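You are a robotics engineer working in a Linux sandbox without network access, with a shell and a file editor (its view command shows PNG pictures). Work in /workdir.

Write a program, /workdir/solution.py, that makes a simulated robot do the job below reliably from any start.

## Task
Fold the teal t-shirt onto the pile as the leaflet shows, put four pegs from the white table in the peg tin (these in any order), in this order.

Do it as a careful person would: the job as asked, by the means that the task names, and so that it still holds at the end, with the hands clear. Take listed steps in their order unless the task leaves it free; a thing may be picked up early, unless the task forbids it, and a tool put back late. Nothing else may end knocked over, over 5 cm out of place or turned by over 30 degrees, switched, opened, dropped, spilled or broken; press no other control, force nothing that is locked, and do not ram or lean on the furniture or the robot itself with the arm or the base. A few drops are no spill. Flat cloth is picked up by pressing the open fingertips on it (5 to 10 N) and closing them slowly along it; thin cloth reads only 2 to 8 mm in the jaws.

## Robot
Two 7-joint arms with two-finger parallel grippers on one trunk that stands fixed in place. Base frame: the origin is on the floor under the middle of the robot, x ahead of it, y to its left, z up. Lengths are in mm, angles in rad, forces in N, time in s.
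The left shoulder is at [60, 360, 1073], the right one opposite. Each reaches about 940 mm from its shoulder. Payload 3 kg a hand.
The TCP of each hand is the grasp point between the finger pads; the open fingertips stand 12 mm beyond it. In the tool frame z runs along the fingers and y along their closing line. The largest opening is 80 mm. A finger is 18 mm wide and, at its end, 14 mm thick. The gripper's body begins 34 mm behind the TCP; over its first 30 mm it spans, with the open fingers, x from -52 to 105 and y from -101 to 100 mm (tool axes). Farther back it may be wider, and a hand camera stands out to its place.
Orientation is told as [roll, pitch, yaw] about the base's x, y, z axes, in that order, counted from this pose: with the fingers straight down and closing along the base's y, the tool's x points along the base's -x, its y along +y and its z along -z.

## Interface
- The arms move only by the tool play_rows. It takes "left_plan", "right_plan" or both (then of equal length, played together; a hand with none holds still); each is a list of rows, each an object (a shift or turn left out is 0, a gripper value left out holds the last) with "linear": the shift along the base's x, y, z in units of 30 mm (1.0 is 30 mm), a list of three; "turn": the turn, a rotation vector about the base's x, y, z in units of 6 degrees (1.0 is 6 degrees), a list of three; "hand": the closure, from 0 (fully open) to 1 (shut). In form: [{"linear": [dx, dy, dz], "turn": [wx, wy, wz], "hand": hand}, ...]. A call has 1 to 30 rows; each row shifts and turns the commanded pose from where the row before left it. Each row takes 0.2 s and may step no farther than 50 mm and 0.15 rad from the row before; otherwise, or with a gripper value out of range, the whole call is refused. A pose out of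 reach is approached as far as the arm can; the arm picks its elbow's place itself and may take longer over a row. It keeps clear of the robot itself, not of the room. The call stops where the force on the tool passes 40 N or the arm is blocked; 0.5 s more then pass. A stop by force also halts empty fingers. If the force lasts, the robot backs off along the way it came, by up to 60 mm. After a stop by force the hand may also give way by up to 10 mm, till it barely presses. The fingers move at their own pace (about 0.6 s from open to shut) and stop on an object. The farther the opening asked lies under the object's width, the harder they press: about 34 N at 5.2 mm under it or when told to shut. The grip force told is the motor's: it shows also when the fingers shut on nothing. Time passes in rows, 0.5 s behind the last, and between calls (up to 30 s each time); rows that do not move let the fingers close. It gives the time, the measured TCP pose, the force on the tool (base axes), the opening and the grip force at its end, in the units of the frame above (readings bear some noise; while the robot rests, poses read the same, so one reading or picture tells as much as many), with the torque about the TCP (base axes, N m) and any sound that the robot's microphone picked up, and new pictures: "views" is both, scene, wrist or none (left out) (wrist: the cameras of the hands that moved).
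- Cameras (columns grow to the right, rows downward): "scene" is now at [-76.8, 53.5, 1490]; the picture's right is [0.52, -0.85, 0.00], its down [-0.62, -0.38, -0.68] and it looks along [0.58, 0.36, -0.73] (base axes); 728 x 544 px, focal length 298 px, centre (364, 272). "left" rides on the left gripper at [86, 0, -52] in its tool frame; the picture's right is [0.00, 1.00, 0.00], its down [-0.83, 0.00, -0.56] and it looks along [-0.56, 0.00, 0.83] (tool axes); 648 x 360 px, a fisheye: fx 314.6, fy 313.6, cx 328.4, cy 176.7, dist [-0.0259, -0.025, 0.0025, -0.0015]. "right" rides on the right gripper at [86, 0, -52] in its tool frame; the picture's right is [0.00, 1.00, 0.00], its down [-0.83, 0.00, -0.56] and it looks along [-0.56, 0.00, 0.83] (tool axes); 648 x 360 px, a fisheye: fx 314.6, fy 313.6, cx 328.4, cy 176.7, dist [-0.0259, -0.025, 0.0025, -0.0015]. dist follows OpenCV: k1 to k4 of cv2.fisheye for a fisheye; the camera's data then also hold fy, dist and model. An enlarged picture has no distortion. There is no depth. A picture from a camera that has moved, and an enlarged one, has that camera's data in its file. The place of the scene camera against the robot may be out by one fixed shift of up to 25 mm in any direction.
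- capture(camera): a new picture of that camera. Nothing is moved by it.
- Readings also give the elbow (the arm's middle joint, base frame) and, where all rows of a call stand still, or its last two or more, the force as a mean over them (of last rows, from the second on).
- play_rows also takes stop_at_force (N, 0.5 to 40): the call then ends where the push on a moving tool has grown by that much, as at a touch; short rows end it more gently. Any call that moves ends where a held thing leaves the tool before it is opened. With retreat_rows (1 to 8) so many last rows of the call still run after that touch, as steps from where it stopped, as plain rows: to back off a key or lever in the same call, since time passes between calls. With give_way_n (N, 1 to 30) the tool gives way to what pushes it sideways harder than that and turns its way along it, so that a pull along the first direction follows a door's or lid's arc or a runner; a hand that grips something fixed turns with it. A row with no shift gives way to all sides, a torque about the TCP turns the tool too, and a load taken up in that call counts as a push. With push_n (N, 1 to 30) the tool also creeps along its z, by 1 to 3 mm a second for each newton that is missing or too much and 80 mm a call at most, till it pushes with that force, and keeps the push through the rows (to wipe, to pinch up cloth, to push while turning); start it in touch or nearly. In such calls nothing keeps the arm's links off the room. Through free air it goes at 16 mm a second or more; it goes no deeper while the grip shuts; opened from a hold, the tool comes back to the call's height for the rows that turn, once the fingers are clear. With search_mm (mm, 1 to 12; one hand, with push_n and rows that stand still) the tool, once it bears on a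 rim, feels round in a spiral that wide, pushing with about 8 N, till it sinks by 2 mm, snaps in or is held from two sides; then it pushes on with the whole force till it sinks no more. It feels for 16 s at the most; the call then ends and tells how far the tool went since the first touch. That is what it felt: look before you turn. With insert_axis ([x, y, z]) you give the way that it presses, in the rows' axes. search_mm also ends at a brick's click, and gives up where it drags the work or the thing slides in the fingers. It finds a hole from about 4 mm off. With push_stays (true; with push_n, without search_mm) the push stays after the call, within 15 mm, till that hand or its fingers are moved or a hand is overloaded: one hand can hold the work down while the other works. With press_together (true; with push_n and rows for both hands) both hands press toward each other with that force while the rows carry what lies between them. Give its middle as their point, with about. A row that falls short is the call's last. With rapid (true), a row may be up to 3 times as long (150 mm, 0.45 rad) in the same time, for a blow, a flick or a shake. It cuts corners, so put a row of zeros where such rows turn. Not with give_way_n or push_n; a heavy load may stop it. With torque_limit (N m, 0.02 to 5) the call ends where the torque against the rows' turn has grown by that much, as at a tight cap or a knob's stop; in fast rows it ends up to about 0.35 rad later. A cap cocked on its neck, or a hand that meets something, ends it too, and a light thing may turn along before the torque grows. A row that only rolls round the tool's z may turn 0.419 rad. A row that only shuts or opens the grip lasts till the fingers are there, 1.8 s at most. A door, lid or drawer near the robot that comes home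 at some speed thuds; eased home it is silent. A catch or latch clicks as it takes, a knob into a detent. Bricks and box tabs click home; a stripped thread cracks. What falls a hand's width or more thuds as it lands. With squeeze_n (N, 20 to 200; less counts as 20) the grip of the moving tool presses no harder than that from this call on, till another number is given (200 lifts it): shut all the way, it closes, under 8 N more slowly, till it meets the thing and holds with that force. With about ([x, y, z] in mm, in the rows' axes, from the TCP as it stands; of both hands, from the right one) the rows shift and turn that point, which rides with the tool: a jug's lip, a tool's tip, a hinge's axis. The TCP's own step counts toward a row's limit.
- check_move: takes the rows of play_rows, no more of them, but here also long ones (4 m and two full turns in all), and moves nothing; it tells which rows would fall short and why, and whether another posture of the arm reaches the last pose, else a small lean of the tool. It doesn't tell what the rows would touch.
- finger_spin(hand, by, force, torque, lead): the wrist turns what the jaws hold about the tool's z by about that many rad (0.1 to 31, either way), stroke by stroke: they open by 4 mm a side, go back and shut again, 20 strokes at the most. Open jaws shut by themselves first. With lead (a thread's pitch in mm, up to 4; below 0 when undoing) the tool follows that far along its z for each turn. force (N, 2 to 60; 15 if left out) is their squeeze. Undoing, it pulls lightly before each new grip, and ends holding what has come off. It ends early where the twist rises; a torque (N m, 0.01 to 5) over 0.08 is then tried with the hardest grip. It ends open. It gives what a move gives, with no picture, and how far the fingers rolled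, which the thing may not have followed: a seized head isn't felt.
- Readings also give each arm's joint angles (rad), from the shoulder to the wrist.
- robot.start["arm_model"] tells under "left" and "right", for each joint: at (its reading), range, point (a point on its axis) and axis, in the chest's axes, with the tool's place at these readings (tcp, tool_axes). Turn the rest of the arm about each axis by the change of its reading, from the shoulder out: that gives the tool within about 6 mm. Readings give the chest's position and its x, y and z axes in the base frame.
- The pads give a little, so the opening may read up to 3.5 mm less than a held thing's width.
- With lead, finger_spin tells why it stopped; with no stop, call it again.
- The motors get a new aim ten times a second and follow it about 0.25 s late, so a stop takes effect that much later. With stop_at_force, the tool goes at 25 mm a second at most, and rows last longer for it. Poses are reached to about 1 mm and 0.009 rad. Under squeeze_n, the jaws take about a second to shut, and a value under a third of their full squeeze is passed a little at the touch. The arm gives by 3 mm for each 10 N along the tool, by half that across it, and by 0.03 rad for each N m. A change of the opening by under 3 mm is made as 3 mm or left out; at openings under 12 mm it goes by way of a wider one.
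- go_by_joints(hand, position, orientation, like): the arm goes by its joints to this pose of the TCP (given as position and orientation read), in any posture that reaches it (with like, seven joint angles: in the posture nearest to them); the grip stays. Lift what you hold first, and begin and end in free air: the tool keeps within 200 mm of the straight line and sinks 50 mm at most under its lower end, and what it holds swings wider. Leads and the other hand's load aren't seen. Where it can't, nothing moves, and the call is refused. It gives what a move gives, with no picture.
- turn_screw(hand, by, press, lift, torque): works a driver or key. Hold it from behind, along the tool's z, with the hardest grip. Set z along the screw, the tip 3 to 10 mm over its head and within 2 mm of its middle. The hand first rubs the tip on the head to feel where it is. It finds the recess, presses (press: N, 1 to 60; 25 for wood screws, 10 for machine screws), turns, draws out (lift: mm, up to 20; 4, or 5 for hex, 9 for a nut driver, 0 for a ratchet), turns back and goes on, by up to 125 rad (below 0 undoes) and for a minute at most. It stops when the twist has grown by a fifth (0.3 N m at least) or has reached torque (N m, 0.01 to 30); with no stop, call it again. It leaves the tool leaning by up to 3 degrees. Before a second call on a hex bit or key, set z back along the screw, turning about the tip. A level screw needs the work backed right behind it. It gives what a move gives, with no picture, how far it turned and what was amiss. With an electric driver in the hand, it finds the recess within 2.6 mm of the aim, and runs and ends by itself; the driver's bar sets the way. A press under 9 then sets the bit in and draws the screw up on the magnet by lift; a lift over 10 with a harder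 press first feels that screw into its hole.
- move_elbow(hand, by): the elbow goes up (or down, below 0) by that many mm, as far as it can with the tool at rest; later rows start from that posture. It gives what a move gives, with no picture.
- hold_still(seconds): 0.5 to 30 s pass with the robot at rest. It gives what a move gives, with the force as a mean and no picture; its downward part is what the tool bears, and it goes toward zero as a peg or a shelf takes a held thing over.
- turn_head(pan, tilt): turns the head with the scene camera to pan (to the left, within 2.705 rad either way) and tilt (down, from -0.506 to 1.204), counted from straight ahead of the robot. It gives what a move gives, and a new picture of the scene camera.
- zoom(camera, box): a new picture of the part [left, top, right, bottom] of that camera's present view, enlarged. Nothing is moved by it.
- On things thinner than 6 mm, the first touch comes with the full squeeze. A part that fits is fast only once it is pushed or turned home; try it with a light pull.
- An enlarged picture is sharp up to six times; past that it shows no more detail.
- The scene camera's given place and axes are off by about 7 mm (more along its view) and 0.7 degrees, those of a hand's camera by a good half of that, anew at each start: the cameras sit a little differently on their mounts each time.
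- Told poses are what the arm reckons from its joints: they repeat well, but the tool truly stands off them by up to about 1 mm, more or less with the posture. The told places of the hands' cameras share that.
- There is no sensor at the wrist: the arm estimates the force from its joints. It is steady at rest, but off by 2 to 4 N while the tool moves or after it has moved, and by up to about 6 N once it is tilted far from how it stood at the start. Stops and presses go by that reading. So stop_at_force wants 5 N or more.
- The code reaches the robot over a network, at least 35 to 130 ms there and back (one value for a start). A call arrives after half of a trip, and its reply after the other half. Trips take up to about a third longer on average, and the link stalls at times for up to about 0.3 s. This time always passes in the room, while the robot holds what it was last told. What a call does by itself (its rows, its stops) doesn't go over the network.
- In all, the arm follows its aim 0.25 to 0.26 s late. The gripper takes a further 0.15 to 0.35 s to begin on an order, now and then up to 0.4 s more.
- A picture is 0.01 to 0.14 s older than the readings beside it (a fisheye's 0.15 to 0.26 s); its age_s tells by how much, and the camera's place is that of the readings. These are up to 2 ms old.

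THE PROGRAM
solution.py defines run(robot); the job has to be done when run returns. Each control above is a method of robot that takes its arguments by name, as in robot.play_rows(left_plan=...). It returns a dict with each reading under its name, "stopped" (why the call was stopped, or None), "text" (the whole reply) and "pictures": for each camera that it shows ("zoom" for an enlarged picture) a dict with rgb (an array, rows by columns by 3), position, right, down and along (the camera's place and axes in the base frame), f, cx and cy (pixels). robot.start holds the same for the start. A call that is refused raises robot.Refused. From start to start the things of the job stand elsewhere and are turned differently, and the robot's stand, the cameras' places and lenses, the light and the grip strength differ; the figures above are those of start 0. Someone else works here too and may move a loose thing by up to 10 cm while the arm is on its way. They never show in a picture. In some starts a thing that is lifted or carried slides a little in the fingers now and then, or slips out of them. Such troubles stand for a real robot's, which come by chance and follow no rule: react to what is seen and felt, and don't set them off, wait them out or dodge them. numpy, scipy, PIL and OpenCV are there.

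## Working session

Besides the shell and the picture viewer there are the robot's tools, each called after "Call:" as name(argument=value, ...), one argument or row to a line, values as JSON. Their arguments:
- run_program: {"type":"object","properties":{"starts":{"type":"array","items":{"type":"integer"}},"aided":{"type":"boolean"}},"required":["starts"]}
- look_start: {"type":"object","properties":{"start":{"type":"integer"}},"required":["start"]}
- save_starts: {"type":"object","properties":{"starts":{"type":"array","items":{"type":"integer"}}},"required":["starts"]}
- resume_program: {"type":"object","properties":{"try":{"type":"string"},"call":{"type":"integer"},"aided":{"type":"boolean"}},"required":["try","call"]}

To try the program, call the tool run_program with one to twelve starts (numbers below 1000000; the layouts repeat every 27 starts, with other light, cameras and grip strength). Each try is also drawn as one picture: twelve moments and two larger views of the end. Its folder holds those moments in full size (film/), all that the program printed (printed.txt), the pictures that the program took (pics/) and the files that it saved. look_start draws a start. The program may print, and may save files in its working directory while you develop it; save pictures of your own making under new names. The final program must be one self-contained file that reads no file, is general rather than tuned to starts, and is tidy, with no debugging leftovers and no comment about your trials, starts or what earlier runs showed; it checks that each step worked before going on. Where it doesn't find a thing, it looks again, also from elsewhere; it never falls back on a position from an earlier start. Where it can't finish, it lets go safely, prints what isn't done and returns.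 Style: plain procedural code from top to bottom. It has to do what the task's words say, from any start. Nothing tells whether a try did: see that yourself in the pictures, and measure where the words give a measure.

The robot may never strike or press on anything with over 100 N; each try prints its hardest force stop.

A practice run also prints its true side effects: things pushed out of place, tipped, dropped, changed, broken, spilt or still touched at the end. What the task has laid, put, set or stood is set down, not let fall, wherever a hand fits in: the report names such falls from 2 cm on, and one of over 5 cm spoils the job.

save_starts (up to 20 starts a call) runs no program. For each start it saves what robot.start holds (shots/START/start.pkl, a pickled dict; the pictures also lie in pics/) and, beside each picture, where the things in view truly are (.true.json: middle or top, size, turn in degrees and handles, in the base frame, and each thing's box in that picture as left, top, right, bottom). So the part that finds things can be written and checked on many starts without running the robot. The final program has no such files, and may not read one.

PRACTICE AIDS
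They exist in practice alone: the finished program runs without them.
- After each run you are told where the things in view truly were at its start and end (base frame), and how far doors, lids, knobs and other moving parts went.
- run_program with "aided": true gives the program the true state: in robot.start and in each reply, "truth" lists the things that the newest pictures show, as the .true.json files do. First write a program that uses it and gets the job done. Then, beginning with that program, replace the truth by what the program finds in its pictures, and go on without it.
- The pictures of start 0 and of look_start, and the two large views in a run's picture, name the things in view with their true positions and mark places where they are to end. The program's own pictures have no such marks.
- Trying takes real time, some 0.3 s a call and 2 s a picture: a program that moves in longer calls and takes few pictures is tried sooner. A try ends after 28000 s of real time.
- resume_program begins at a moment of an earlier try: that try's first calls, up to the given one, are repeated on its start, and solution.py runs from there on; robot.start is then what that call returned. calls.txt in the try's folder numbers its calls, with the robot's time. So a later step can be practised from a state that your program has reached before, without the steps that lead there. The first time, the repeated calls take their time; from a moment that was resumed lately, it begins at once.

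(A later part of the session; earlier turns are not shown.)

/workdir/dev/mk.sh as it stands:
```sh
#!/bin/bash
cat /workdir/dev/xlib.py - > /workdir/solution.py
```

```bash
cd /workdir; ls; ls runs | tail -30; cat dev/xlib.py; cat mk.sh; cat dev/view.py; cat dev/mont.py
```

```text
dev
pics
runs
shots
solution.py
start0
003_start1
004_start19
005_start1
005_start13
005_start14
005_start16
005_start4
005_start7
006_start14
007_start14
007_start19
007_start7
008_start14
009_start14
010_start0
010_start10
010_start12
010_start13
010_start15
010_start2
010_start20
010_start24
010_start25
010_start6
010_start8
010_start9
import numpy as np, time, cv2, pickle
from scipy.spatial.transform import Rotation as Rot
TABLE=740.0
class G: pass
g=G()
def log(*a):
    with open('log.txt','a') as f: print(*a,file=f)
def setup(robot):
    g.robot=robot; g.now=dict(robot.start); g.t0=time.time(); g.n=0
def note(r):
    for k,v in r.items():
        if k!='pictures': g.now[k]=v
    return r
def pos(h): return np.array(g.now[h+'_position'],float)
def rot(h): return Rot.from_euler('xyz',g.now[h+'_orientation'])
def RY(yaw=0,pitch=0,roll=0): return Rot.from_euler('xyz',[roll,pitch,yaw],degrees=True)
def status(tag=''):
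    n=g.now
    log(f"[{n['time']:.1f}s real {time.time()-g.t0:.0f}] {tag}", '|'.join(f"{h[0]} {np.round(pos(h)).astype(int).tolist()} {np.round(np.degrees(n[h+'_orientation'])).astype(int).tolist()} F{n[h+'_ft_force']} o{n[h+'_opening']} g{n[h+'_grasp_force']}" for h in('left','right')), n.get('stopped') or '')
def shirt():
    for t in g.now.get('truth',[]):
        if t['name']=='teal t-shirt': return t
def path_rows(h,way,counts):
    p,R=pos(h),rot(h); rows=[]
    for (q,S,hand),n in zip(way,counts):
        q=p if q is None else np.array(q,float); S=R if S is None else S
        w=(S*R.inv()).as_rotvec()
        for i in range(n):
            row={'linear':((q-p)/30/n).tolist(),'turn':(np.degrees(w)/6/n).tolist()}
            if hand is not None: row['hand']=float(hand)
            rows.append(row)
        p,R=q,S
    return rows
def counts_for(h,way,step):
    p,R=pos(h),rot(h); out=[]
    for q,S,hand in way:
        q=p if q is None else np.array(q,float); S=R if S is None else S
        out.append(max(1,int(np.ceil(np.linalg.norm(q-p)/step-1e-6)),int(np.ceil((S*R.inv()).magnitude()/0.14))))
        p,R=q,S
    return out
def move(left=None,right=None,step=45,views='none',tag='',**kw):
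    ways={h:([tuple(w)+(None,)*(3-len(w)) for w in way]) for h,way in(('left',left),('right',right)) if way is not None}
    counts=np.max([counts_for(h,w,step) for h,w in ways.items()],axis=0)
    plans={h:path_rows(h,w,counts) for h,w in ways.items()}
    n=int(sum(counts))
    for i in range(0,n,30):
        r=note(g.robot.play_rows(**{h+'_plan':p[i:i+30] for h,p in plans.items()},views=views if i+30>=n else 'none',**kw))
        if r['stopped']: break
    status(tag)
    return r
def play(left=None,right=None,tag='',**kw):
    a={}
    if left is not None:a['left_plan']=left
    if right is not None:a['right_plan']=right
    r=note(g.robot.play_rows(**a,**kw)); status(tag); return r
def project(c,P):
    P=np.asarray(P,float)-c['position']
    x,y,z=P@c['right'],P@c['down'],P@c['along']
    if c.get('model')=='fisheye':
        r=np.hypot(x,y)+1e-9; t=np.arctan2(r,z); k=c['dist']
        d=t*(1+k[0]*t**2+k[1]*t**4+k[2]*t**6+k[3]*t**8)
        return np.stack([c['cx']+c['f']*d*x/r,c['cy']+c['fy']*d*y/r],-1)
    return np.stack([c['cx']+c['f']*x/z,c['cy']+c['f']*y/z],-1)
def snap(cam='scene'):
    r=note(g.robot.capture(camera=cam)); c=r['pictures'][cam]
    if cam=='scene': g.scene=c
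    return c
def zoom_at(P,rad,tag=''):
    if not hasattr(g,'scene'): snap()
    c=g.scene; u=project(c,P); d=(np.array(P)-c['position'])@c['along']; s=rad*c['f']/d
    box=[max(0,int(u[0]-s*4/3)),max(0,int(u[1]-s)),min(728,int(u[0]+s*4/3)),min(544,int(u[1]+s))]
    r=note(g.robot.zoom(camera='scene',box=box))
    t=shirt(); log('  zoom',tag,t and (t['own_corners'],t['neck'],t['top_z'],t['lies_open'],t.get('face','')))
    return r['pictures']['zoom']
def pinch(h,xy,yaw,z=TABLE,opening=40,above=60,push=7,n=6,R=None):
    R=RY(yaw) if R is None else R
    c=1-opening/80
    move(**{h:[([xy[0],xy[1],z+12+above],R,c)]},tag='above')
    move(**{h:[([xy[0],xy[1],z+12+8],R,c)]},tag='near')
    play(**{h:[{'hand':c}]*2+[{'hand':c+(1-c)*(i+1)/n} for i in range(n)]+[{'hand':1}]*2},push_n=push,tag='pinch')

def grab(left=None,right=None,opening=40,above=50,press=751.0,n=5,z=TABLE):
    hs={h:v for h,v in(('left',left),('right',right)) if v is not None}
    c=1-opening/80
    move(**{h:[([p[0],p[1],z+12+above],R,c)] for h,(p,R) in hs.items()},tag='above')
    move(**{h:[([p[0],p[1],z+12+10],R,c),([p[0],p[1],z+12+3],R,c),([p[0],p[1],press],R,c),(None,None,c)]+[(None,None,c+(1-c)*(i+1)/n) for i in range(n)]+[(None,None,1)] for h,(p,R) in hs.items()},tag='grab')
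def top(c,x0=330,x1=930,y0=-400,y1=400,z=TABLE+3,s=1.0):
    X,Y=np.meshgrid(np.arange(x1,x0,-s),np.arange(y1,y0,-s),indexing='ij')
    u=project(c,np.stack([X,Y,np.full_like(X,z)],-1)).astype(np.float32)
    return cv2.remap(c['rgb'],u[...,0],u[...,1],cv2.INTER_LINEAR)
def own(i): return np.array(shirt()['own_corners'][i])
HOME={'left':([430,520,1100],[-0.3,-0.42,-0.1,2.42,-0.05,1.13,-0.4]),'right':([430,-520,1100],[-0.3,-0.42,-0.1,2.42,-0.05,1.13,-0.4])}
def park(h):
    r=note(g.robot.go_by_joints(hand=h,position=HOME[h][0],orientation=[0,0,0],like=HOME[h][1])); status('park '+str(g.now[h+'_joint angles']))
def both(f): return {'left':f(1),'right':f(-1)}
def grab1(left=None,right=None,opening=36,above=40,press=752.0,z=TABLE,**kw):
    hs={h:v for h,v in(('left',left),('right',right)) if v is not None}
    c=1-opening/80
    move(**{h:[([p[0],p[1],z+12+above],R,c),([p[0],p[1],z+12+10],R,c),([p[0],p[1],z+12+3],R,c),([p[0],p[1],press],R,c)] for h,(p,R) in hs.items()},tag='down',views='wrist')
    play(**{h:[{'hand':1}] for h in hs},tag='shut',views='wrist',**kw)
def unit(v): return np.array(v,float)/np.linalg.norm(v)
import json,glob,numpy as np,cv2,sys
from PIL import Image
from xlib import project
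def load(f):
    f=f[:-4] if f.endswith('.png') else f
    c=json.load(open(f+'.json'))
    for k in('position','right','down','along'): c[k]=np.array(c[k])
    c['rgb']=np.array(Image.open(f+'.png').convert('RGB'))
    return c
def top(c,x0=300,x1=900,y0=-300,y1=400,z=743,s=1.0,grid=50):
    X,Y=np.meshgrid(np.arange(x1,x0,-s),np.arange(y1,y0,-s),indexing='ij')
    u=project(c,np.stack([X,Y,np.full_like(X,z,dtype=float)],-1)).astype(np.float32)
    im=cv2.remap(c['rgb'],u[...,0],u[...,1],cv2.INTER_CUBIC)
    if grid:
        for x in range(int(np.ceil(x0/grid))*grid,int(x1),grid):
            for y in range(int(np.ceil(y0/grid))*grid,int(y1),grid):
                cv2.circle(im,(int((y1-y)/s),int((x1-x)/s)),1,(255,0,0),-1)
            if x%100==0: cv2.putText(im,str(x),(0,int((x1-x)/s)+4),0,0.35,(255,255,0))
        for y in range(int(np.ceil(y0/100))*100,int(y1),100): cv2.putText(im,str(y),(int((y1-y)/s)-10,10),0,0.35,(255,255,0))
    return im
if __name__=='__main__':
    fs=[f for p in sys.argv[1].split(',') for f in sorted(glob.glob('/workdir/runs/'+p+'.png'))]
    a=[float(v) for v in sys.argv[2:]]
    ims=[top(load(f),*a) for f in fs]
    n=min(3,len(ims))
    while len(ims)%n: ims.append(ims[0]*0)
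    Image.fromarray(np.vstack([np.hstack(ims[i:i+n]) for i in range(0,len(ims),n)])).save('/tmp/t.png')
import sys,glob,os
from PIL import Image, ImageDraw
def mont(files,out,cols=3,w=560):
    ims=[]
    for f in files:
        im=Image.open(f).convert('RGB'); im=im.resize((w,int(im.height*w/im.width)),Image.LANCZOS)
        d=ImageDraw.Draw(im); t=os.path.basename(f)[:-4]; d.rectangle([0,0,7*len(t),12],fill='black'); d.text((2,0),t,fill='yellow'); ims.append(im)
    rows=[ims[i:i+cols] for i in range(0,len(ims),cols)]
    H=sum(max(i.height for i in r) for r in rows)
    W=Image.new('RGB',(w*min(cols,len(ims)),H)); y=0
    for r in rows:
        for k,i in enumerate(r): W.paste(i,(k*w,y))
        y+=max(i.height for i in r)
    W.save(out)
if __name__=='__main__':
    d=sorted(glob.glob('/workdir/runs/*'))[-1] if sys.argv[1]=='last' else glob.glob('/workdir/runs/'+sys.argv[1]+'*')[0]
    pat=sys.argv[2] if len(sys.argv)>2 else '*zoom'
    fs=sorted(f for p in pat.split(',') for f in glob.glob(d+'/pics/'+p+'.png'))
    mont(fs,'/tmp/m.png',int(sys.argv[3]) if len(sys.argv)>3 else 3,int(sys.argv[4]) if len(sys.argv)>4 else 500)
    print(d,len(fs))cat: mk.sh: No such file or directory
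```

```bash
cd /workdir; cat dev/cal_test.py; cat dev/sv.py; cat solution.py | tail -80
```

```text
from sv import *
import time,sys
from scipy.optimize import least_squares
from scipy.spatial.transform import Rotation as Rot
from xlib import project
def axes(c): return np.array([c['right'],c['down'],c['along']]).T
def corrected(c,e):
    A=axes(c); B=A@Rot.from_rotvec(e[3:]/1000).as_matrix()
    return dict(c,position=c['position']+A@e[:3],right=B[:,0],down=B[:,1],along=B[:,2])
def calibrate(shots,verbose=False):
    sift=cv2.SIFT_create(1200,contrastThreshold=0.025,enable_precise_upscale=True); F=[]
    for c in shots:
        k,d=sift.detectAndCompute(cv2.cvtColor(c['rgb'],cv2.COLOR_RGB2GRAY),None)
        u=np.array([p.pt for p in k]).reshape(-1,2)+OFF
        r=np.c_[(u-[c['cx'],c['cy']])/c['f'],np.ones(len(u))]
        F.append((r/np.linalg.norm(r,axis=1)[:,None],d))
    names=['scene','left','right']; cam=np.array([names.index(c['tag']) for c in shots])
    A=np.array([axes(c) for c in shots]); P=np.array([c['position'] for c in shots])
    M=[]
    for i in range(len(shots)):
        for j in range(i):
            if np.linalg.norm(P[i]-P[j])<50 or len(F[i][0])<2 or len(F[j][0])<2: continue
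            for a,b in cv2.BFMatcher().knnMatch(F[i][1],F[j][1],k=2):
                if a.distance<0.75*b.distance: M.append((i,j,*F[i][0][a.queryIdx],*F[j][0][a.trainIdx]))
    M=np.array(M)
    def gaps(x,M):
        e=x.reshape(3,6)[cam]; B=A@Rot.from_rotvec(e[:,3:]/1000).as_matrix(); Q=P+np.einsum('nij,nj->ni',A,e[:,:3])
        i,j=M[:,0].astype(int),M[:,1].astype(int)
        a=np.einsum('nij,nj->ni',B[i],M[:,2:5]); b=np.einsum('nij,nj->ni',B[j],M[:,5:8])
        n=np.cross(a,b); s=np.linalg.norm(n,axis=1); n/=s[:,None]; d=Q[j]-Q[i]
        ta=np.sum(np.cross(d,b)*n,1)/s; tb=np.sum(np.cross(d,a)*n,1)/s
        return np.sum(d*n,1),Q[i]+a*ta[:,None],np.minimum(ta,tb),s
    x=np.zeros(18); prior=np.array([15,15,15,8,8,8]+[3,3,3,5,5,5]*2,float)
    g,X,t,s=gaps(x,M)
    M=M[(t>150)&(X[:,2]>700)&(X[:,2]<1020)&(s>0.1)&(np.abs(g)<45)]
    for w in (8,3,1.2,0.6,0.6):
        g=gaps(x,M)[0]; W=1/np.sqrt(1+(g/w)**2)**2
        x=least_squares(lambda x:np.r_[gaps(x,M)[0]*W/w/2,x/prior],x).x
    g,X,t,s=gaps(x,M); ok=np.abs(g)<1.5
    pairs=[[int(np.sum(ok&(cam[M[:,0].astype(int)]==a)&(cam[M[:,1].astype(int)]==b))) for b in range(a+1)] for a in range(3)]
    if verbose: print(len(M),pairs,'rms %.2f'%np.median(np.abs(g[ok])),np.round(x,1).tolist())
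    return dict(zip(names,x.reshape(3,6))),X[ok]
def ray(c,u):
    r=np.r_[(np.array(u)-[c['cx'],c['cy']])/c['f'],1]; return axes(c)@r
def patch(c,p,z,half=60,s=0.5):
    X,Y=np.meshgrid(np.arange(-half,half,s)+p[0],np.arange(-half,half,s)+p[1],indexing='ij')
    u=project(c,np.stack([X,Y,np.full_like(X,z)],-1)).astype(np.float32)-OFF
    return cv2.remap(c['rgb'],u[...,0],u[...,1],cv2.INTER_LINEAR),X,Y
OFF=float(sys.argv[1]) if len(sys.argv)>1 else 0.5
if __name__=='__main__':
  for s in SS:
    d=loadsv(s); t=time.time()
    shots=[c for c in d['shots'] if c['kind']=='zoom']
    E,X=calibrate(shots,True)
    out={}
    for c in shots:
        for th in d['things']:
            if th['name']!='peg': continue
            for name,cc in(('raw',c),('cal',corrected(c,E[c['tag']]))):
                im,Xg,Yg=patch(cc,th['centre'],748.)
                if (im.max(2)==0).any(): continue
                f=im.astype(float)+1; m=(f[...,0]>1.5*f[...,2])&(f[...,1]>1.2*f[...,2])
                if 3000<m.sum()<12000:
                    pts=np.c_[Xg[m],Yg[m]].astype(np.float32); cen=np.array(cv2.minAreaRect(pts)[0])
                    out.setdefault(c['tag'][0]+name,[]).append(cen-th['centre'][:2])
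    print('  ',s,'%.1fs'%(time.time()-t),{k:(len(v),np.round(np.median(v,0),1).tolist()) for k,v in sorted(out.items())})
import pickle,cv2,numpy as np
def loadsv(s,run='010'):
    d=pickle.load(open(f'/workdir/runs/{run}_start{s}/data.pkl','rb'))
    for c in d['shots']: c['rgb']=cv2.imdecode(c.pop('jpg'),1)
    th={}
    for t in d['truth']: th[(t['name'],tuple(t.get('centre',t.get('top'))))]=t
    d['things']=list(th.values())
    return d
SS=[0,25,2,6,8,9,10,12,13,15,20,24]
        if r['stopped']: break
    status(tag)
    return r
def play(left=None,right=None,tag='',**kw):
    a={}
    if left is not None:a['left_plan']=left
    if right is not None:a['right_plan']=right
    r=note(g.robot.play_rows(**a,**kw)); status(tag); return r
def project(c,P):
    P=np.asarray(P,float)-c['position']
    x,y,z=P@c['right'],P@c['down'],P@c['along']
    if c.get('model')=='fisheye':
        r=np.hypot(x,y)+1e-9; t=np.arctan2(r,z); k=c['dist']
        d=t*(1+k[0]*t**2+k[1]*t**4+k[2]*t**6+k[3]*t**8)
        return np.stack([c['cx']+c['f']*d*x/r,c['cy']+c['fy']*d*y/r],-1)
    return np.stack([c['cx']+c['f']*x/z,c['cy']+c['f']*y/z],-1)
def snap(cam='scene'):
    r=note(g.robot.capture(camera=cam)); c=r['pictures'][cam]
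    if cam=='scene': g.scene=c
    return c
def zoom_at(P,rad,tag=''):
    if not hasattr(g,'scene'): snap()
    c=g.scene; u=project(c,P); d=(np.array(P)-c['position'])@c['along']; s=rad*c['f']/d
    box=[max(0,int(u[0]-s*4/3)),max(0,int(u[1]-s)),min(728,int(u[0]+s*4/3)),min(544,int(u[1]+s))]
    r=note(g.robot.zoom(camera='scene',box=box))
    t=shirt(); log('  zoom',tag,t and (t['own_corners'],t['neck'],t['top_z'],t['lies_open'],t.get('face','')))
    return r['pictures']['zoom']
def pinch(h,xy,yaw,z=TABLE,opening=40,above=60,push=7,n=6,R=None):
    R=RY(yaw) if R is None else R
    c=1-opening/80
    move(**{h:[([xy[0],xy[1],z+12+above],R,c)]},tag='above')
    move(**{h:[([xy[0],xy[1],z+12+8],R,c)]},tag='near')
    play(**{h:[{'hand':c}]*2+[{'hand':c+(1-c)*(i+1)/n} for i in range(n)]+[{'hand':1}]*2},push_n=push,tag='pinch')

def grab(left=None,right=None,opening=40,above=50,press=751.0,n=5,z=TABLE):
    hs={h:v for h,v in(('left',left),('right',right)) if v is not None}
    c=1-opening/80
    move(**{h:[([p[0],p[1],z+12+above],R,c)] for h,(p,R) in hs.items()},tag='above')
    move(**{h:[([p[0],p[1],z+12+10],R,c),([p[0],p[1],z+12+3],R,c),([p[0],p[1],press],R,c),(None,None,c)]+[(None,None,c+(1-c)*(i+1)/n) for i in range(n)]+[(None,None,1)] for h,(p,R) in hs.items()},tag='grab')
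def top(c,x0=330,x1=930,y0=-400,y1=400,z=TABLE+3,s=1.0):
    X,Y=np.meshgrid(np.arange(x1,x0,-s),np.arange(y1,y0,-s),indexing='ij')
    u=project(c,np.stack([X,Y,np.full_like(X,z)],-1)).astype(np.float32)
    return cv2.remap(c['rgb'],u[...,0],u[...,1],cv2.INTER_LINEAR)
def own(i): return np.array(shirt()['own_corners'][i])
HOME={'left':([430,520,1100],[-0.3,-0.42,-0.1,2.42,-0.05,1.13,-0.4]),'right':([430,-520,1100],[-0.3,-0.42,-0.1,2.42,-0.05,1.13,-0.4])}
def park(h):
    r=note(g.robot.go_by_joints(hand=h,position=HOME[h][0],orientation=[0,0,0],like=HOME[h][1])); status('park '+str(g.now[h+'_joint angles']))
def both(f): return {'left':f(1),'right':f(-1)}
def grab1(left=None,right=None,opening=36,above=40,press=752.0,z=TABLE,**kw):
    hs={h:v for h,v in(('left',left),('right',right)) if v is not None}
    c=1-opening/80
    move(**{h:[([p[0],p[1],z+12+above],R,c),([p[0],p[1],z+12+10],R,c),([p[0],p[1],z+12+3],R,c),([p[0],p[1],press],R,c)] for h,(p,R) in hs.items()},tag='down',views='wrist')
    play(**{h:[{'hand':1}] for h in hs},tag='shut',views='wrist',**kw)
def unit(v): return np.array(v,float)/np.linalg.norm(v)
def run(robot):
    setup(robot)
    data={'start':robot.start,'shots':[],'truth':[]}
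    def keep(r,tag):
        for k,c in r['pictures'].items():
            c=dict(c); c['jpg']=cv2.imencode('.png',c.pop('rgb'))[1]; c['tag']=tag; c['kind']=k
            data['shots'].append(c)
        data['truth']+=r.get('truth',[])
    c=np.array(shirt()['centre']); b=np.arctan2(c[1],c[0]+70); B=RY(np.degrees(b))
    move(left=[([*pos('left')[:2],1120],None)],right=[([*pos('right')[:2],1120],None)])
    P={}
    for h,s in(('left',1),('right',-1)):
        a=s*0.55+b*(1.2 if s*b>0 else 0.5)
        P[h]=([60+440*np.cos(a),s*360+440*np.sin(a),1120],RY(np.degrees(b)))
    keep(move(left=[P['left']],right=[P['right']],views='wrist'),'park')
    r=note(robot.turn_head(pan=float(b),tilt=0.82)); keep(r,'head')
    for box in([40,110,400,380],[328,110,688,380],[244,130,484,310]):
        keep(note(robot.zoom(camera='scene',box=box)),'scene')
    T=c+B.apply([90,0,0])
    for h,s in(('left',1),('right',-1)):
        for yaw,pitch,z,back in((-70*s,0,1080,170),(0,-25,1060,330),(50*s,0,1080,170),(-20*s,30,1100,0)):
            R=B*RY(yaw,pitch); p=T-(B*RY(yaw)).apply([back,0,0]); p[2]=z
            keep(move(**{h:[(p,R)]},views='wrist'),h)
            keep(note(robot.zoom(camera=h,box=[104,20,544,264])),h)
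        move(**{h:[P[h]]})
    pickle.dump(data,open('data.pkl','wb'))
```

```bash
cd /workdir/dev; ls; cat mk.sh; cat ../runs/009_start14/log.txt | tail -30; tail -12 ../runs/009_start14/calls.txt; ls ../runs/009_start14/pics; cat ../shots/14/pics/*scene.true.json | head -80
```

```text
cal_test.py
mk.sh
mont.py
sv.py
view.py
xlib.py
#!/bin/bash
cat /workdir/dev/xlib.py - > /workdir/solution.py
[74.0s real 2]  l [460, 209, 900] [0, 0, 0] F[-1.8, 0.2, 1.1] o36.1 g0.0|r [470, -135, 900] [0, 0, 0] F[-0.4, 1.9, 1.5] o35.7 g0.1 
[75.8s real 10] down l [451, 223, 756] [0, 0, 0] F[-3.6, 1.5, 12.4] o29.8 g0.0|r [471, -133, 756] [0, 0, 0] F[-2.1, 0.3, 13.4] o29.4 g0.1 
[81.3s real 42] shut l [452, 222, 757] [0, -1, 0] F[-1.7, -1.5, 10.1] o6.1 g9.8|r [471, -132, 756] [0, -1, 0] F[1.3, 1.1, 10.1] o2.3 g23.6 
[83.5s real 53]  l [459, 258, 757] [0, 0, 0] F[-3.5, -0.1, 11.5] o5.1 g23.7|r [459, -164, 756] [0, 0, 0] F[-1.5, 2.3, 6.7] o2.1 g23.6 
[87.7s real 66]  l [460, 258, 898] [0, 0, 0] F[-2.8, 0.5, -1.1] o40.1 g0.0|r [461, -163, 899] [0, 0, 0] F[-1.2, 0.8, 2.8] o40.1 g0.1 
[90.3s real 68]  l [430, 520, 1100] [0, 0, 0] F[-1.4, -1.6, 0.2] o40.1 g0.1|r [429, -521, 1100] [1, 0, 0] F[-0.4, 1.2, 0.9] o40.1 g0.0 
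  zoom  ([[739.0, 179.0, 756.0], [707.0, -113.0, 754.0], [447.0, -157.0, 741.0], [438.0, 245.0, 760.0]], [367.0, 65.0, 731.0], 765.0, 0.84, '')
[94.3s real 71]  l [740, 185, 901] [0, 0, -90] F[-0.5, -0.3, -0.5] o40.1 g0.1|r [740, -95, 900] [0, 0, 89] F[1.3, 0.9, 2.7] o40.1 g0.2 
[96.1s real 75] down l [740, 185, 756] [0, 0, -90] F[-3.9, 1.1, 9.0] o23.9 g0.1|r [738, -95, 757] [0, 0, 90] F[-2.5, -0.1, 9.4] o24.3 g0.8 
[101.6s real 96] shut l [740, 185, 756] [0, 0, -90] F[-0.9, 0.0, 7.8] o7.4 g4.7|r [738, -95, 757] [0, 0, 90] F[-3.5, 1.2, 11.0] o0.0 g16.7 
[104.8s real 108]  l [800, 192, 758] [0, 0, -90] F[-3.3, -1.5, 5.3] o2.9 g24.0|r [800, -98, 756] [0, 0, 90] F[-0.6, 0.7, 1.1] o0.0 g16.9 
[108.7s real 120]  l [780, 192, 896] [0, 0, -90] F[-2.9, -0.8, 1.6] o39.9 g0.1|r [780, -98, 899] [0, 0, 90] F[0.5, 0.7, 1.9] o40.1 g0.1 
[112.7s real 122]  l [429, 520, 1100] [0, 0, 0] F[-0.1, -0.3, -0.4] o39.9 g0.2|r [431, -520, 1100] [0, 0, 0] F[1.7, 2.1, 2.4] o40.1 g0.0 
  zoom  ([[810.0, 189.0, 749.0], [765.0, -92.0, 761.0], [454.0, -153.0, 744.0], [480.0, 258.0, 762.0]], [389.0, 86.0, 742.0], 766.0, 0.92, '')
39 83.5 s play_rows
40 87.7 s play_rows
41 90.3 s play_rows
42 90.3 s capture
43 90.4 s zoom
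44 94.3 s play_rows
45 96.1 s play_rows
46 101.6 s play_rows
47 104.8 s play_rows
48 108.7 s play_rows
49 112.7 s play_rows
50 112.7 s zoom
047_zoom.json
047_zoom.png
049_left.json
049_left.png
049_right.json
049_right.png
050_left.json
050_left.png
050_right.json
050_right.png
052_left.json
052_left.png
052_right.json
052_right.png
053_left.json
053_left.png
053_right.json
053_right.png
056_scene.json
056_scene.png
057_zoom.json
057_zoom.png
059_left.json
059_left.png
059_right.json
059_right.png
061_left.json
061_left.png
061_right.json
061_right.png
063_left.json
063_left.png
063_right.json
063_right.png
064_left.json
064_left.png
064_right.json
064_right.png
067_zoom.json
067_zoom.png
{"time_s": 0.0, "things": [{"name": "teal t-shirt", "centre": [686.0, 42.0, 763.0], "corners": [[793.0, 81.0, 741.0], [662.0, 160.0, 759.0], [574.0, 53.0, 751.0], [704.0, -63.0, 741.0]], "top_z": 808.0, "own_corners": [[656.0, 38.0, 751.0], [647.0, 19.0, 741.0], [730.0, -12.0, 741.0], [598.0, 98.0, 741.0]], "lies_open": 0.23, "neck": [736.0, 80.0, 742.0], "box": [290, 254, 367, 314]}, {"name": "peg", "centre": [483.0, -610.0, 748.0], "size": [74.0, 18.0, 16.0], "yaw": -93.0, "tilt": 0, "foot_top_z": [740.0, 756.0], "box": [566, 317, 599, 326]}, {"name": "peg tin inside", "top": [880.0, 602.0, 744.0], "size": [124.0, 104.0], "yaw": -88.0}, {"name": "peg", "centre": [561.0, 358.0, 748.0], "size": [74.0, 18.0, 16.0], "yaw": 149.0, "tilt": 0, "foot_top_z": [740.0, 756.0], "box": [198, 312, 224, 338]}, {"name": "peg", "centre": [585.0, -426.0, 748.0], "size": [74.0, 18.0, 16.0], "yaw": -21.0, "tilt": 0, "foot_top_z": [740.0, 756.0], "box": [496, 286, 504, 310]}, {"name": "peg", "centre": [634.0, 528.0, 748.0], "size": [74.0, 18.0, 16.0], "yaw": -64.0, "tilt": 0, "foot_top_z": [740.0, 756.0],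 "box": [139, 299, 170, 316]}, {"name": "folded yellow t-shirt", "centre": [776.0, -316.0, 771.0], "size": [189.0, 229.0, 21.0], "yaw": -89.0, "tilt": 0, "foot_top_z": [761.0, 782.0], "box": [412, 228, 483, 276]}, {"name": "folded red t-shirt", "centre": [775.0, -324.0, 750.0], "size": [189.0, 229.0, 21.0], "yaw": -91.0, "tilt": 0, "foot_top_z": [738.0, 762.0], "box": [418, 251, 483, 282]}, {"name": "leaflet", "centre": [932.0, 94.0, 873.0], "size": [420.0, 193.0, 265.0], "yaw": -92.0, "tilt": 0, "foot_top_z": [740.0, 1005.0], "box": [237, 152, 378, 254]}]}
```

View /workdir/start0/pics/000_scene.png

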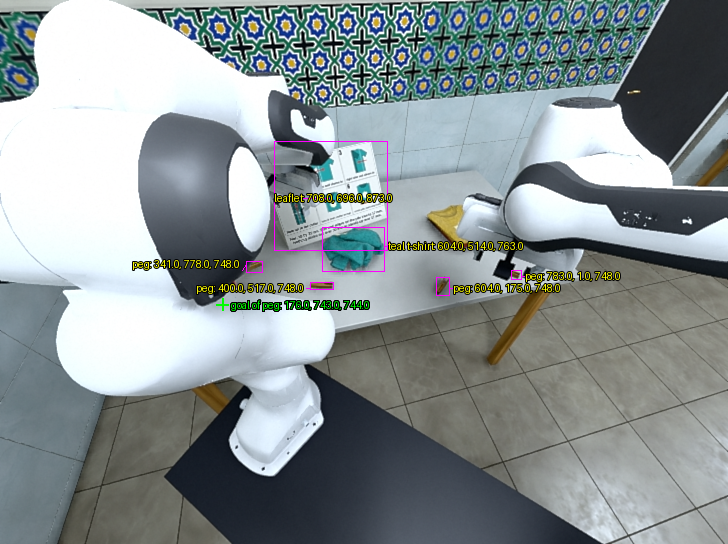

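```bash
cd /workdir/dev; ls ../runs/007_start14/pics | grep zoom.png; ls ../runs/008_start14/pics | grep zoom.png; python3 view.py '007_start14/pics/*_zoom,008_start14/pics/*_zoom,009_start14/pics/*_zoom' 330 900 -300 400 745 1.3; cat ../runs/007_start14/log.txt; cat ../runs/008_start14/log.txt
```

```text
008_zoom.png
017_zoom.png
021_zoom.png
028_zoom.png
030_zoom.png
038_zoom.png
045_zoom.png
[2.3s real 2]  l [604, 82, 900] [0, 0, -15] F[-0.3, -0.6, 0.0] o80.0 g0.1|r [725, -219, 1000] [0, 0, 0] F[-0.5, 1.1, 1.6] o80.0 g0.0 
[3.5s real 3] above l [605, 83, 803] [0, 0, -15] F[-2.6, -1.0, -0.4] o40.1 g0.1|r [725, -219, 1000] [0, 0, 0] F[-1.4, 0.3, 0.4] o80.0 g0.1 
[12.2s real 44] grab l [607, 81, 757] [0, -1, -15] F[-1.6, 1.1, 12.0] o8.2 g5.9|r [725, -219, 1000] [0, 0, 0] F[-0.2, 1.5, 2.5] o80.0 g0.1 
[13.4s real 53] firm l [605, 82, 765] [0, 0, -15] F[0.3, -1.4, 0.3] o7.2 g3.7|r [725, -219, 1000] [0, 0, 0] F[-0.1, 1.5, 1.2] o80.0 g0.0 
[14.5s real 59] aside l [605, 172, 795] [0, 0, 0] F[0.4, -0.5, 0.8] o7.2 g3.3|r [725, -219, 1000] [0, 0, 0] F[-0.4, 1.3, 2.1] o80.0 g0.1 
  zoom  ([[645.0, 49.0, 751.0], [637.0, 28.0, 742.0], [730.0, -11.0, 741.0], [594.0, 173.0, 779.0]], [718.0, 110.0, 741.0], 808.0, 0.26, '')
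[16.6s real 72]  l [604, 172, 796] [0, 0, 0] F[0.1, -0.1, 1.0] o7.2 g3.4|r [730, -10, 900] [0, 0, 50] F[-0.8, 0.5, 2.0] o80.0 g0.0 
[17.9s real 80] above l [605, 172, 795] [0, 0, 0] F[0.6, 0.5, 0.9] o7.2 g3.8|r [730, -11, 801] [0, 0, 50] F[0.8, 0.2, 2.5] o40.1 g0.1 
[26.3s real 125] grab l [604, 172, 796] [0, 0, 0] F[0.9, -0.3, 0.1] o7.2 g3.8|r [731, -9, 757] [0, -1, 50] F[-1.9, 2.7, 9.7] o5.5 g3.3 
[27.9s real 134] firm l [604, 172, 795] [0, 0, 0] F[1.0, -0.3, 0.1] o7.2 g3.6|r [730, -11, 767] [0, 0, 50] F[1.0, 2.6, 1.8] o3.6 g23.9 
[31.1s real 153]  l [540, 201, 1150] [0, 0, 0] F[-2.1, 0.6, -0.6] o7.4 g4.1|r [540, -99, 1149] [0, 0, 0] F[-1.0, 1.8, 2.4] o3.6 g24.1 
  zoom  ([[559.0, 151.0, 946.0], [514.0, -5.0, 872.0], [531.0, -118.0, 1114.0], [530.0, 202.0, 1134.0]], [580.0, 42.0, 1003.0], 1157.0, 0.19, '')
[32.8s real 163] stretch l [539, 215, 1150] [0, 0, 0] F[-1.0, -2.7, 2.1] o7.6 g4.5|r [540, -114, 1150] [0, 0, 0] F[-0.5, 3.7, 2.8] o3.6 g23.7 
[[565.0, 195.0, 946.0], [528.0, -18.0, 876.0], [533.0, -135.0, 1115.0], [530.0, 216.0, 1134.0]] [0.171, -0.188, 0.112, 2.077, 0.026, 1.253, 0.276] [0.328, -0.068, 0.141, 1.943, 0.009, 1.267, 0.461]
[34.3s real 173] stretch l [539, 229, 1151] [0, 0, 0] F[-1.5, -4.7, 1.5] o8.0 g5.5|r [540, -128, 1150] [0, 0, 1] F[0.1, 5.5, 1.7] o3.6 g24.1 
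[[561.0, 207.0, 953.0], [524.0, -25.0, 886.0], [534.0, -149.0, 1114.0], [533.0, 230.0, 1133.0]] [0.161, -0.201, 0.096, 2.087, 0.026, 1.253, 0.246] [0.316, -0.087, 0.127, 1.967, 0.014, 1.264, 0.431]
  zoom  ([[561.0, 207.0, 953.0], [524.0, -24.0, 886.0], [534.0, -149.0, 1114.0], [533.0, 230.0, 1133.0]], [563.0, 41.0, 1024.0], 1154.0, 0.17, '')
[38.9s real 198]  l [750, 225, 775] [0, 0, 0] F[-0.7, -3.0, -1.3] o7.4 g4.4|r [750, -124, 775] [0, 0, 0] F[-0.8, 4.4, 1.9] o3.6 g24.4 
[41.1s real 208]  l [749, 225, 898] [0, 0, 0] F[-1.3, -0.1, -1.4] o39.5 g0.1|r [750, -125, 899] [0, 0, 0] F[-0.9, 1.5, 0.1] o39.5 g0.0 
[43.6s real 210] park [-0.3, -0.468, -0.096, 2.468, -0.049, 1.143, -0.368] l [429, 520, 1100] [0, 0, 0] F[-0.4, -0.7, -1.2] o39.5 g0.1|r [750, -125, 900] [0, 0, 0] F[-0.5, 0.9, 1.6] o39.5 g0.1 
[46.5s real 212] park [-0.286, -0.468, -0.11, 2.466, -0.054, 1.143, -0.365] l [430, 520, 1100] [0, 0, 0] F[0.3, -0.4, -0.6] o39.5 g0.0|r [430, -520, 1100] [0, 0, 0] F[-0.2, 0.9, 2.3] o39.5 g0.1 
  zoom  ([[583.0, 259.0, 744.0], [490.0, -47.0, 743.0], [742.0, -160.0, 750.0], [780.0, 217.0, 744.0]], [652.0, 21.0, 742.0], 776.0, 0.61, '')
[49.7s real 2]  l [590, 238, 899] [0, 0, -17] F[-2.3, -0.4, 0.6] o39.5 g0.0|r [511, -40, 900] [0, 0, 73] F[-0.7, 1.5, 2.1] o39.5 g0.1 
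[51.4s real 8] down l [590, 238, 755] [0, 0, -17] F[-1.6, -0.2, 10.9] o35.3 g0.0|r [511, -40, 755] [0, 0, 73] F[-0.8, -1.0, 7.9] o35.5 g0.3 
[53.8s real 22] shut l [590, 237, 755] [0, 0, -17] F[-1.8, -2.6, 7.9] o3.0 g20.0|r [512, -41, 755] [0, 0, 73] F[1.4, 1.4, 7.6] o3.8 g23.6 
[54.7s real 29]  l [588, 238, 782] [0, 0, -17] F[-1.2, -2.2, -0.7] o3.0 g20.6|r [511, -41, 783] [0, 0, 73] F[0.1, 0.7, 2.9] o3.6 g24.2 
[58.3s real 47]  l [561, 198, 1199] [0, 0, 0] F[0.0, -1.2, -0.4] o3.0 g20.3|r [561, -98, 1200] [0, 0, 90] F[0.3, 0.5, 0.7] o3.6 g24.3 
  zoom  ([[548.0, 198.0, 1185.0], [555.0, -109.0, 1176.0], [558.0, -119.0, 862.0], [554.0, 234.0, 852.0]], [532.0, 35.0, 785.0], 1198.0, 0.13, '')
[63.7s real 80]  l [749, 198, 762] [0, 0, 0] F[-1.6, 0.1, 0.5] o3.0 g19.8|r [749, -98, 762] [0, 0, 90] F[-0.1, 1.6, 2.6] o3.8 g23.6 
[65.7s real 89]  l [750, 199, 900] [0, 0, 0] F[-0.8, -0.7, -0.8] o36.1 g0.0|r [750, -98, 899] [0, 0, 90] F[0.1, 0.2, 1.8] o35.7 g0.0 
[68.3s real 91] park [-0.291, -0.469, -0.105, 2.468, -0.052, 1.141, -0.36] l [430, 520, 1100] [0, 0, 0] F[-0.9, -0.4, 1.0] o36.1 g0.1|r [750, -98, 900] [0, 0, 90] F[0.7, 0.6, 2.3] o35.7 g0.1 
[71.3s real 92] park [-0.311, -0.469, -0.089, 2.468, -0.042, 1.141, -0.377] l [430, 520, 1100] [0, 0, 0] F[-1.9, 0.5, 1.5] o36.1 g0.1|r [430, -520, 1100] [0, 0, 0] F[0.6, 1.3, 1.1] o35.7 g0.1 
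  zoom  ([[741.0, 193.0, 757.0], [735.0, -101.0, 753.0], [472.0, -118.0, 746.0], [430.0, 221.0, 761.0]], [362.0, 41.0, 729.0], 774.0, 0.82, '')
```

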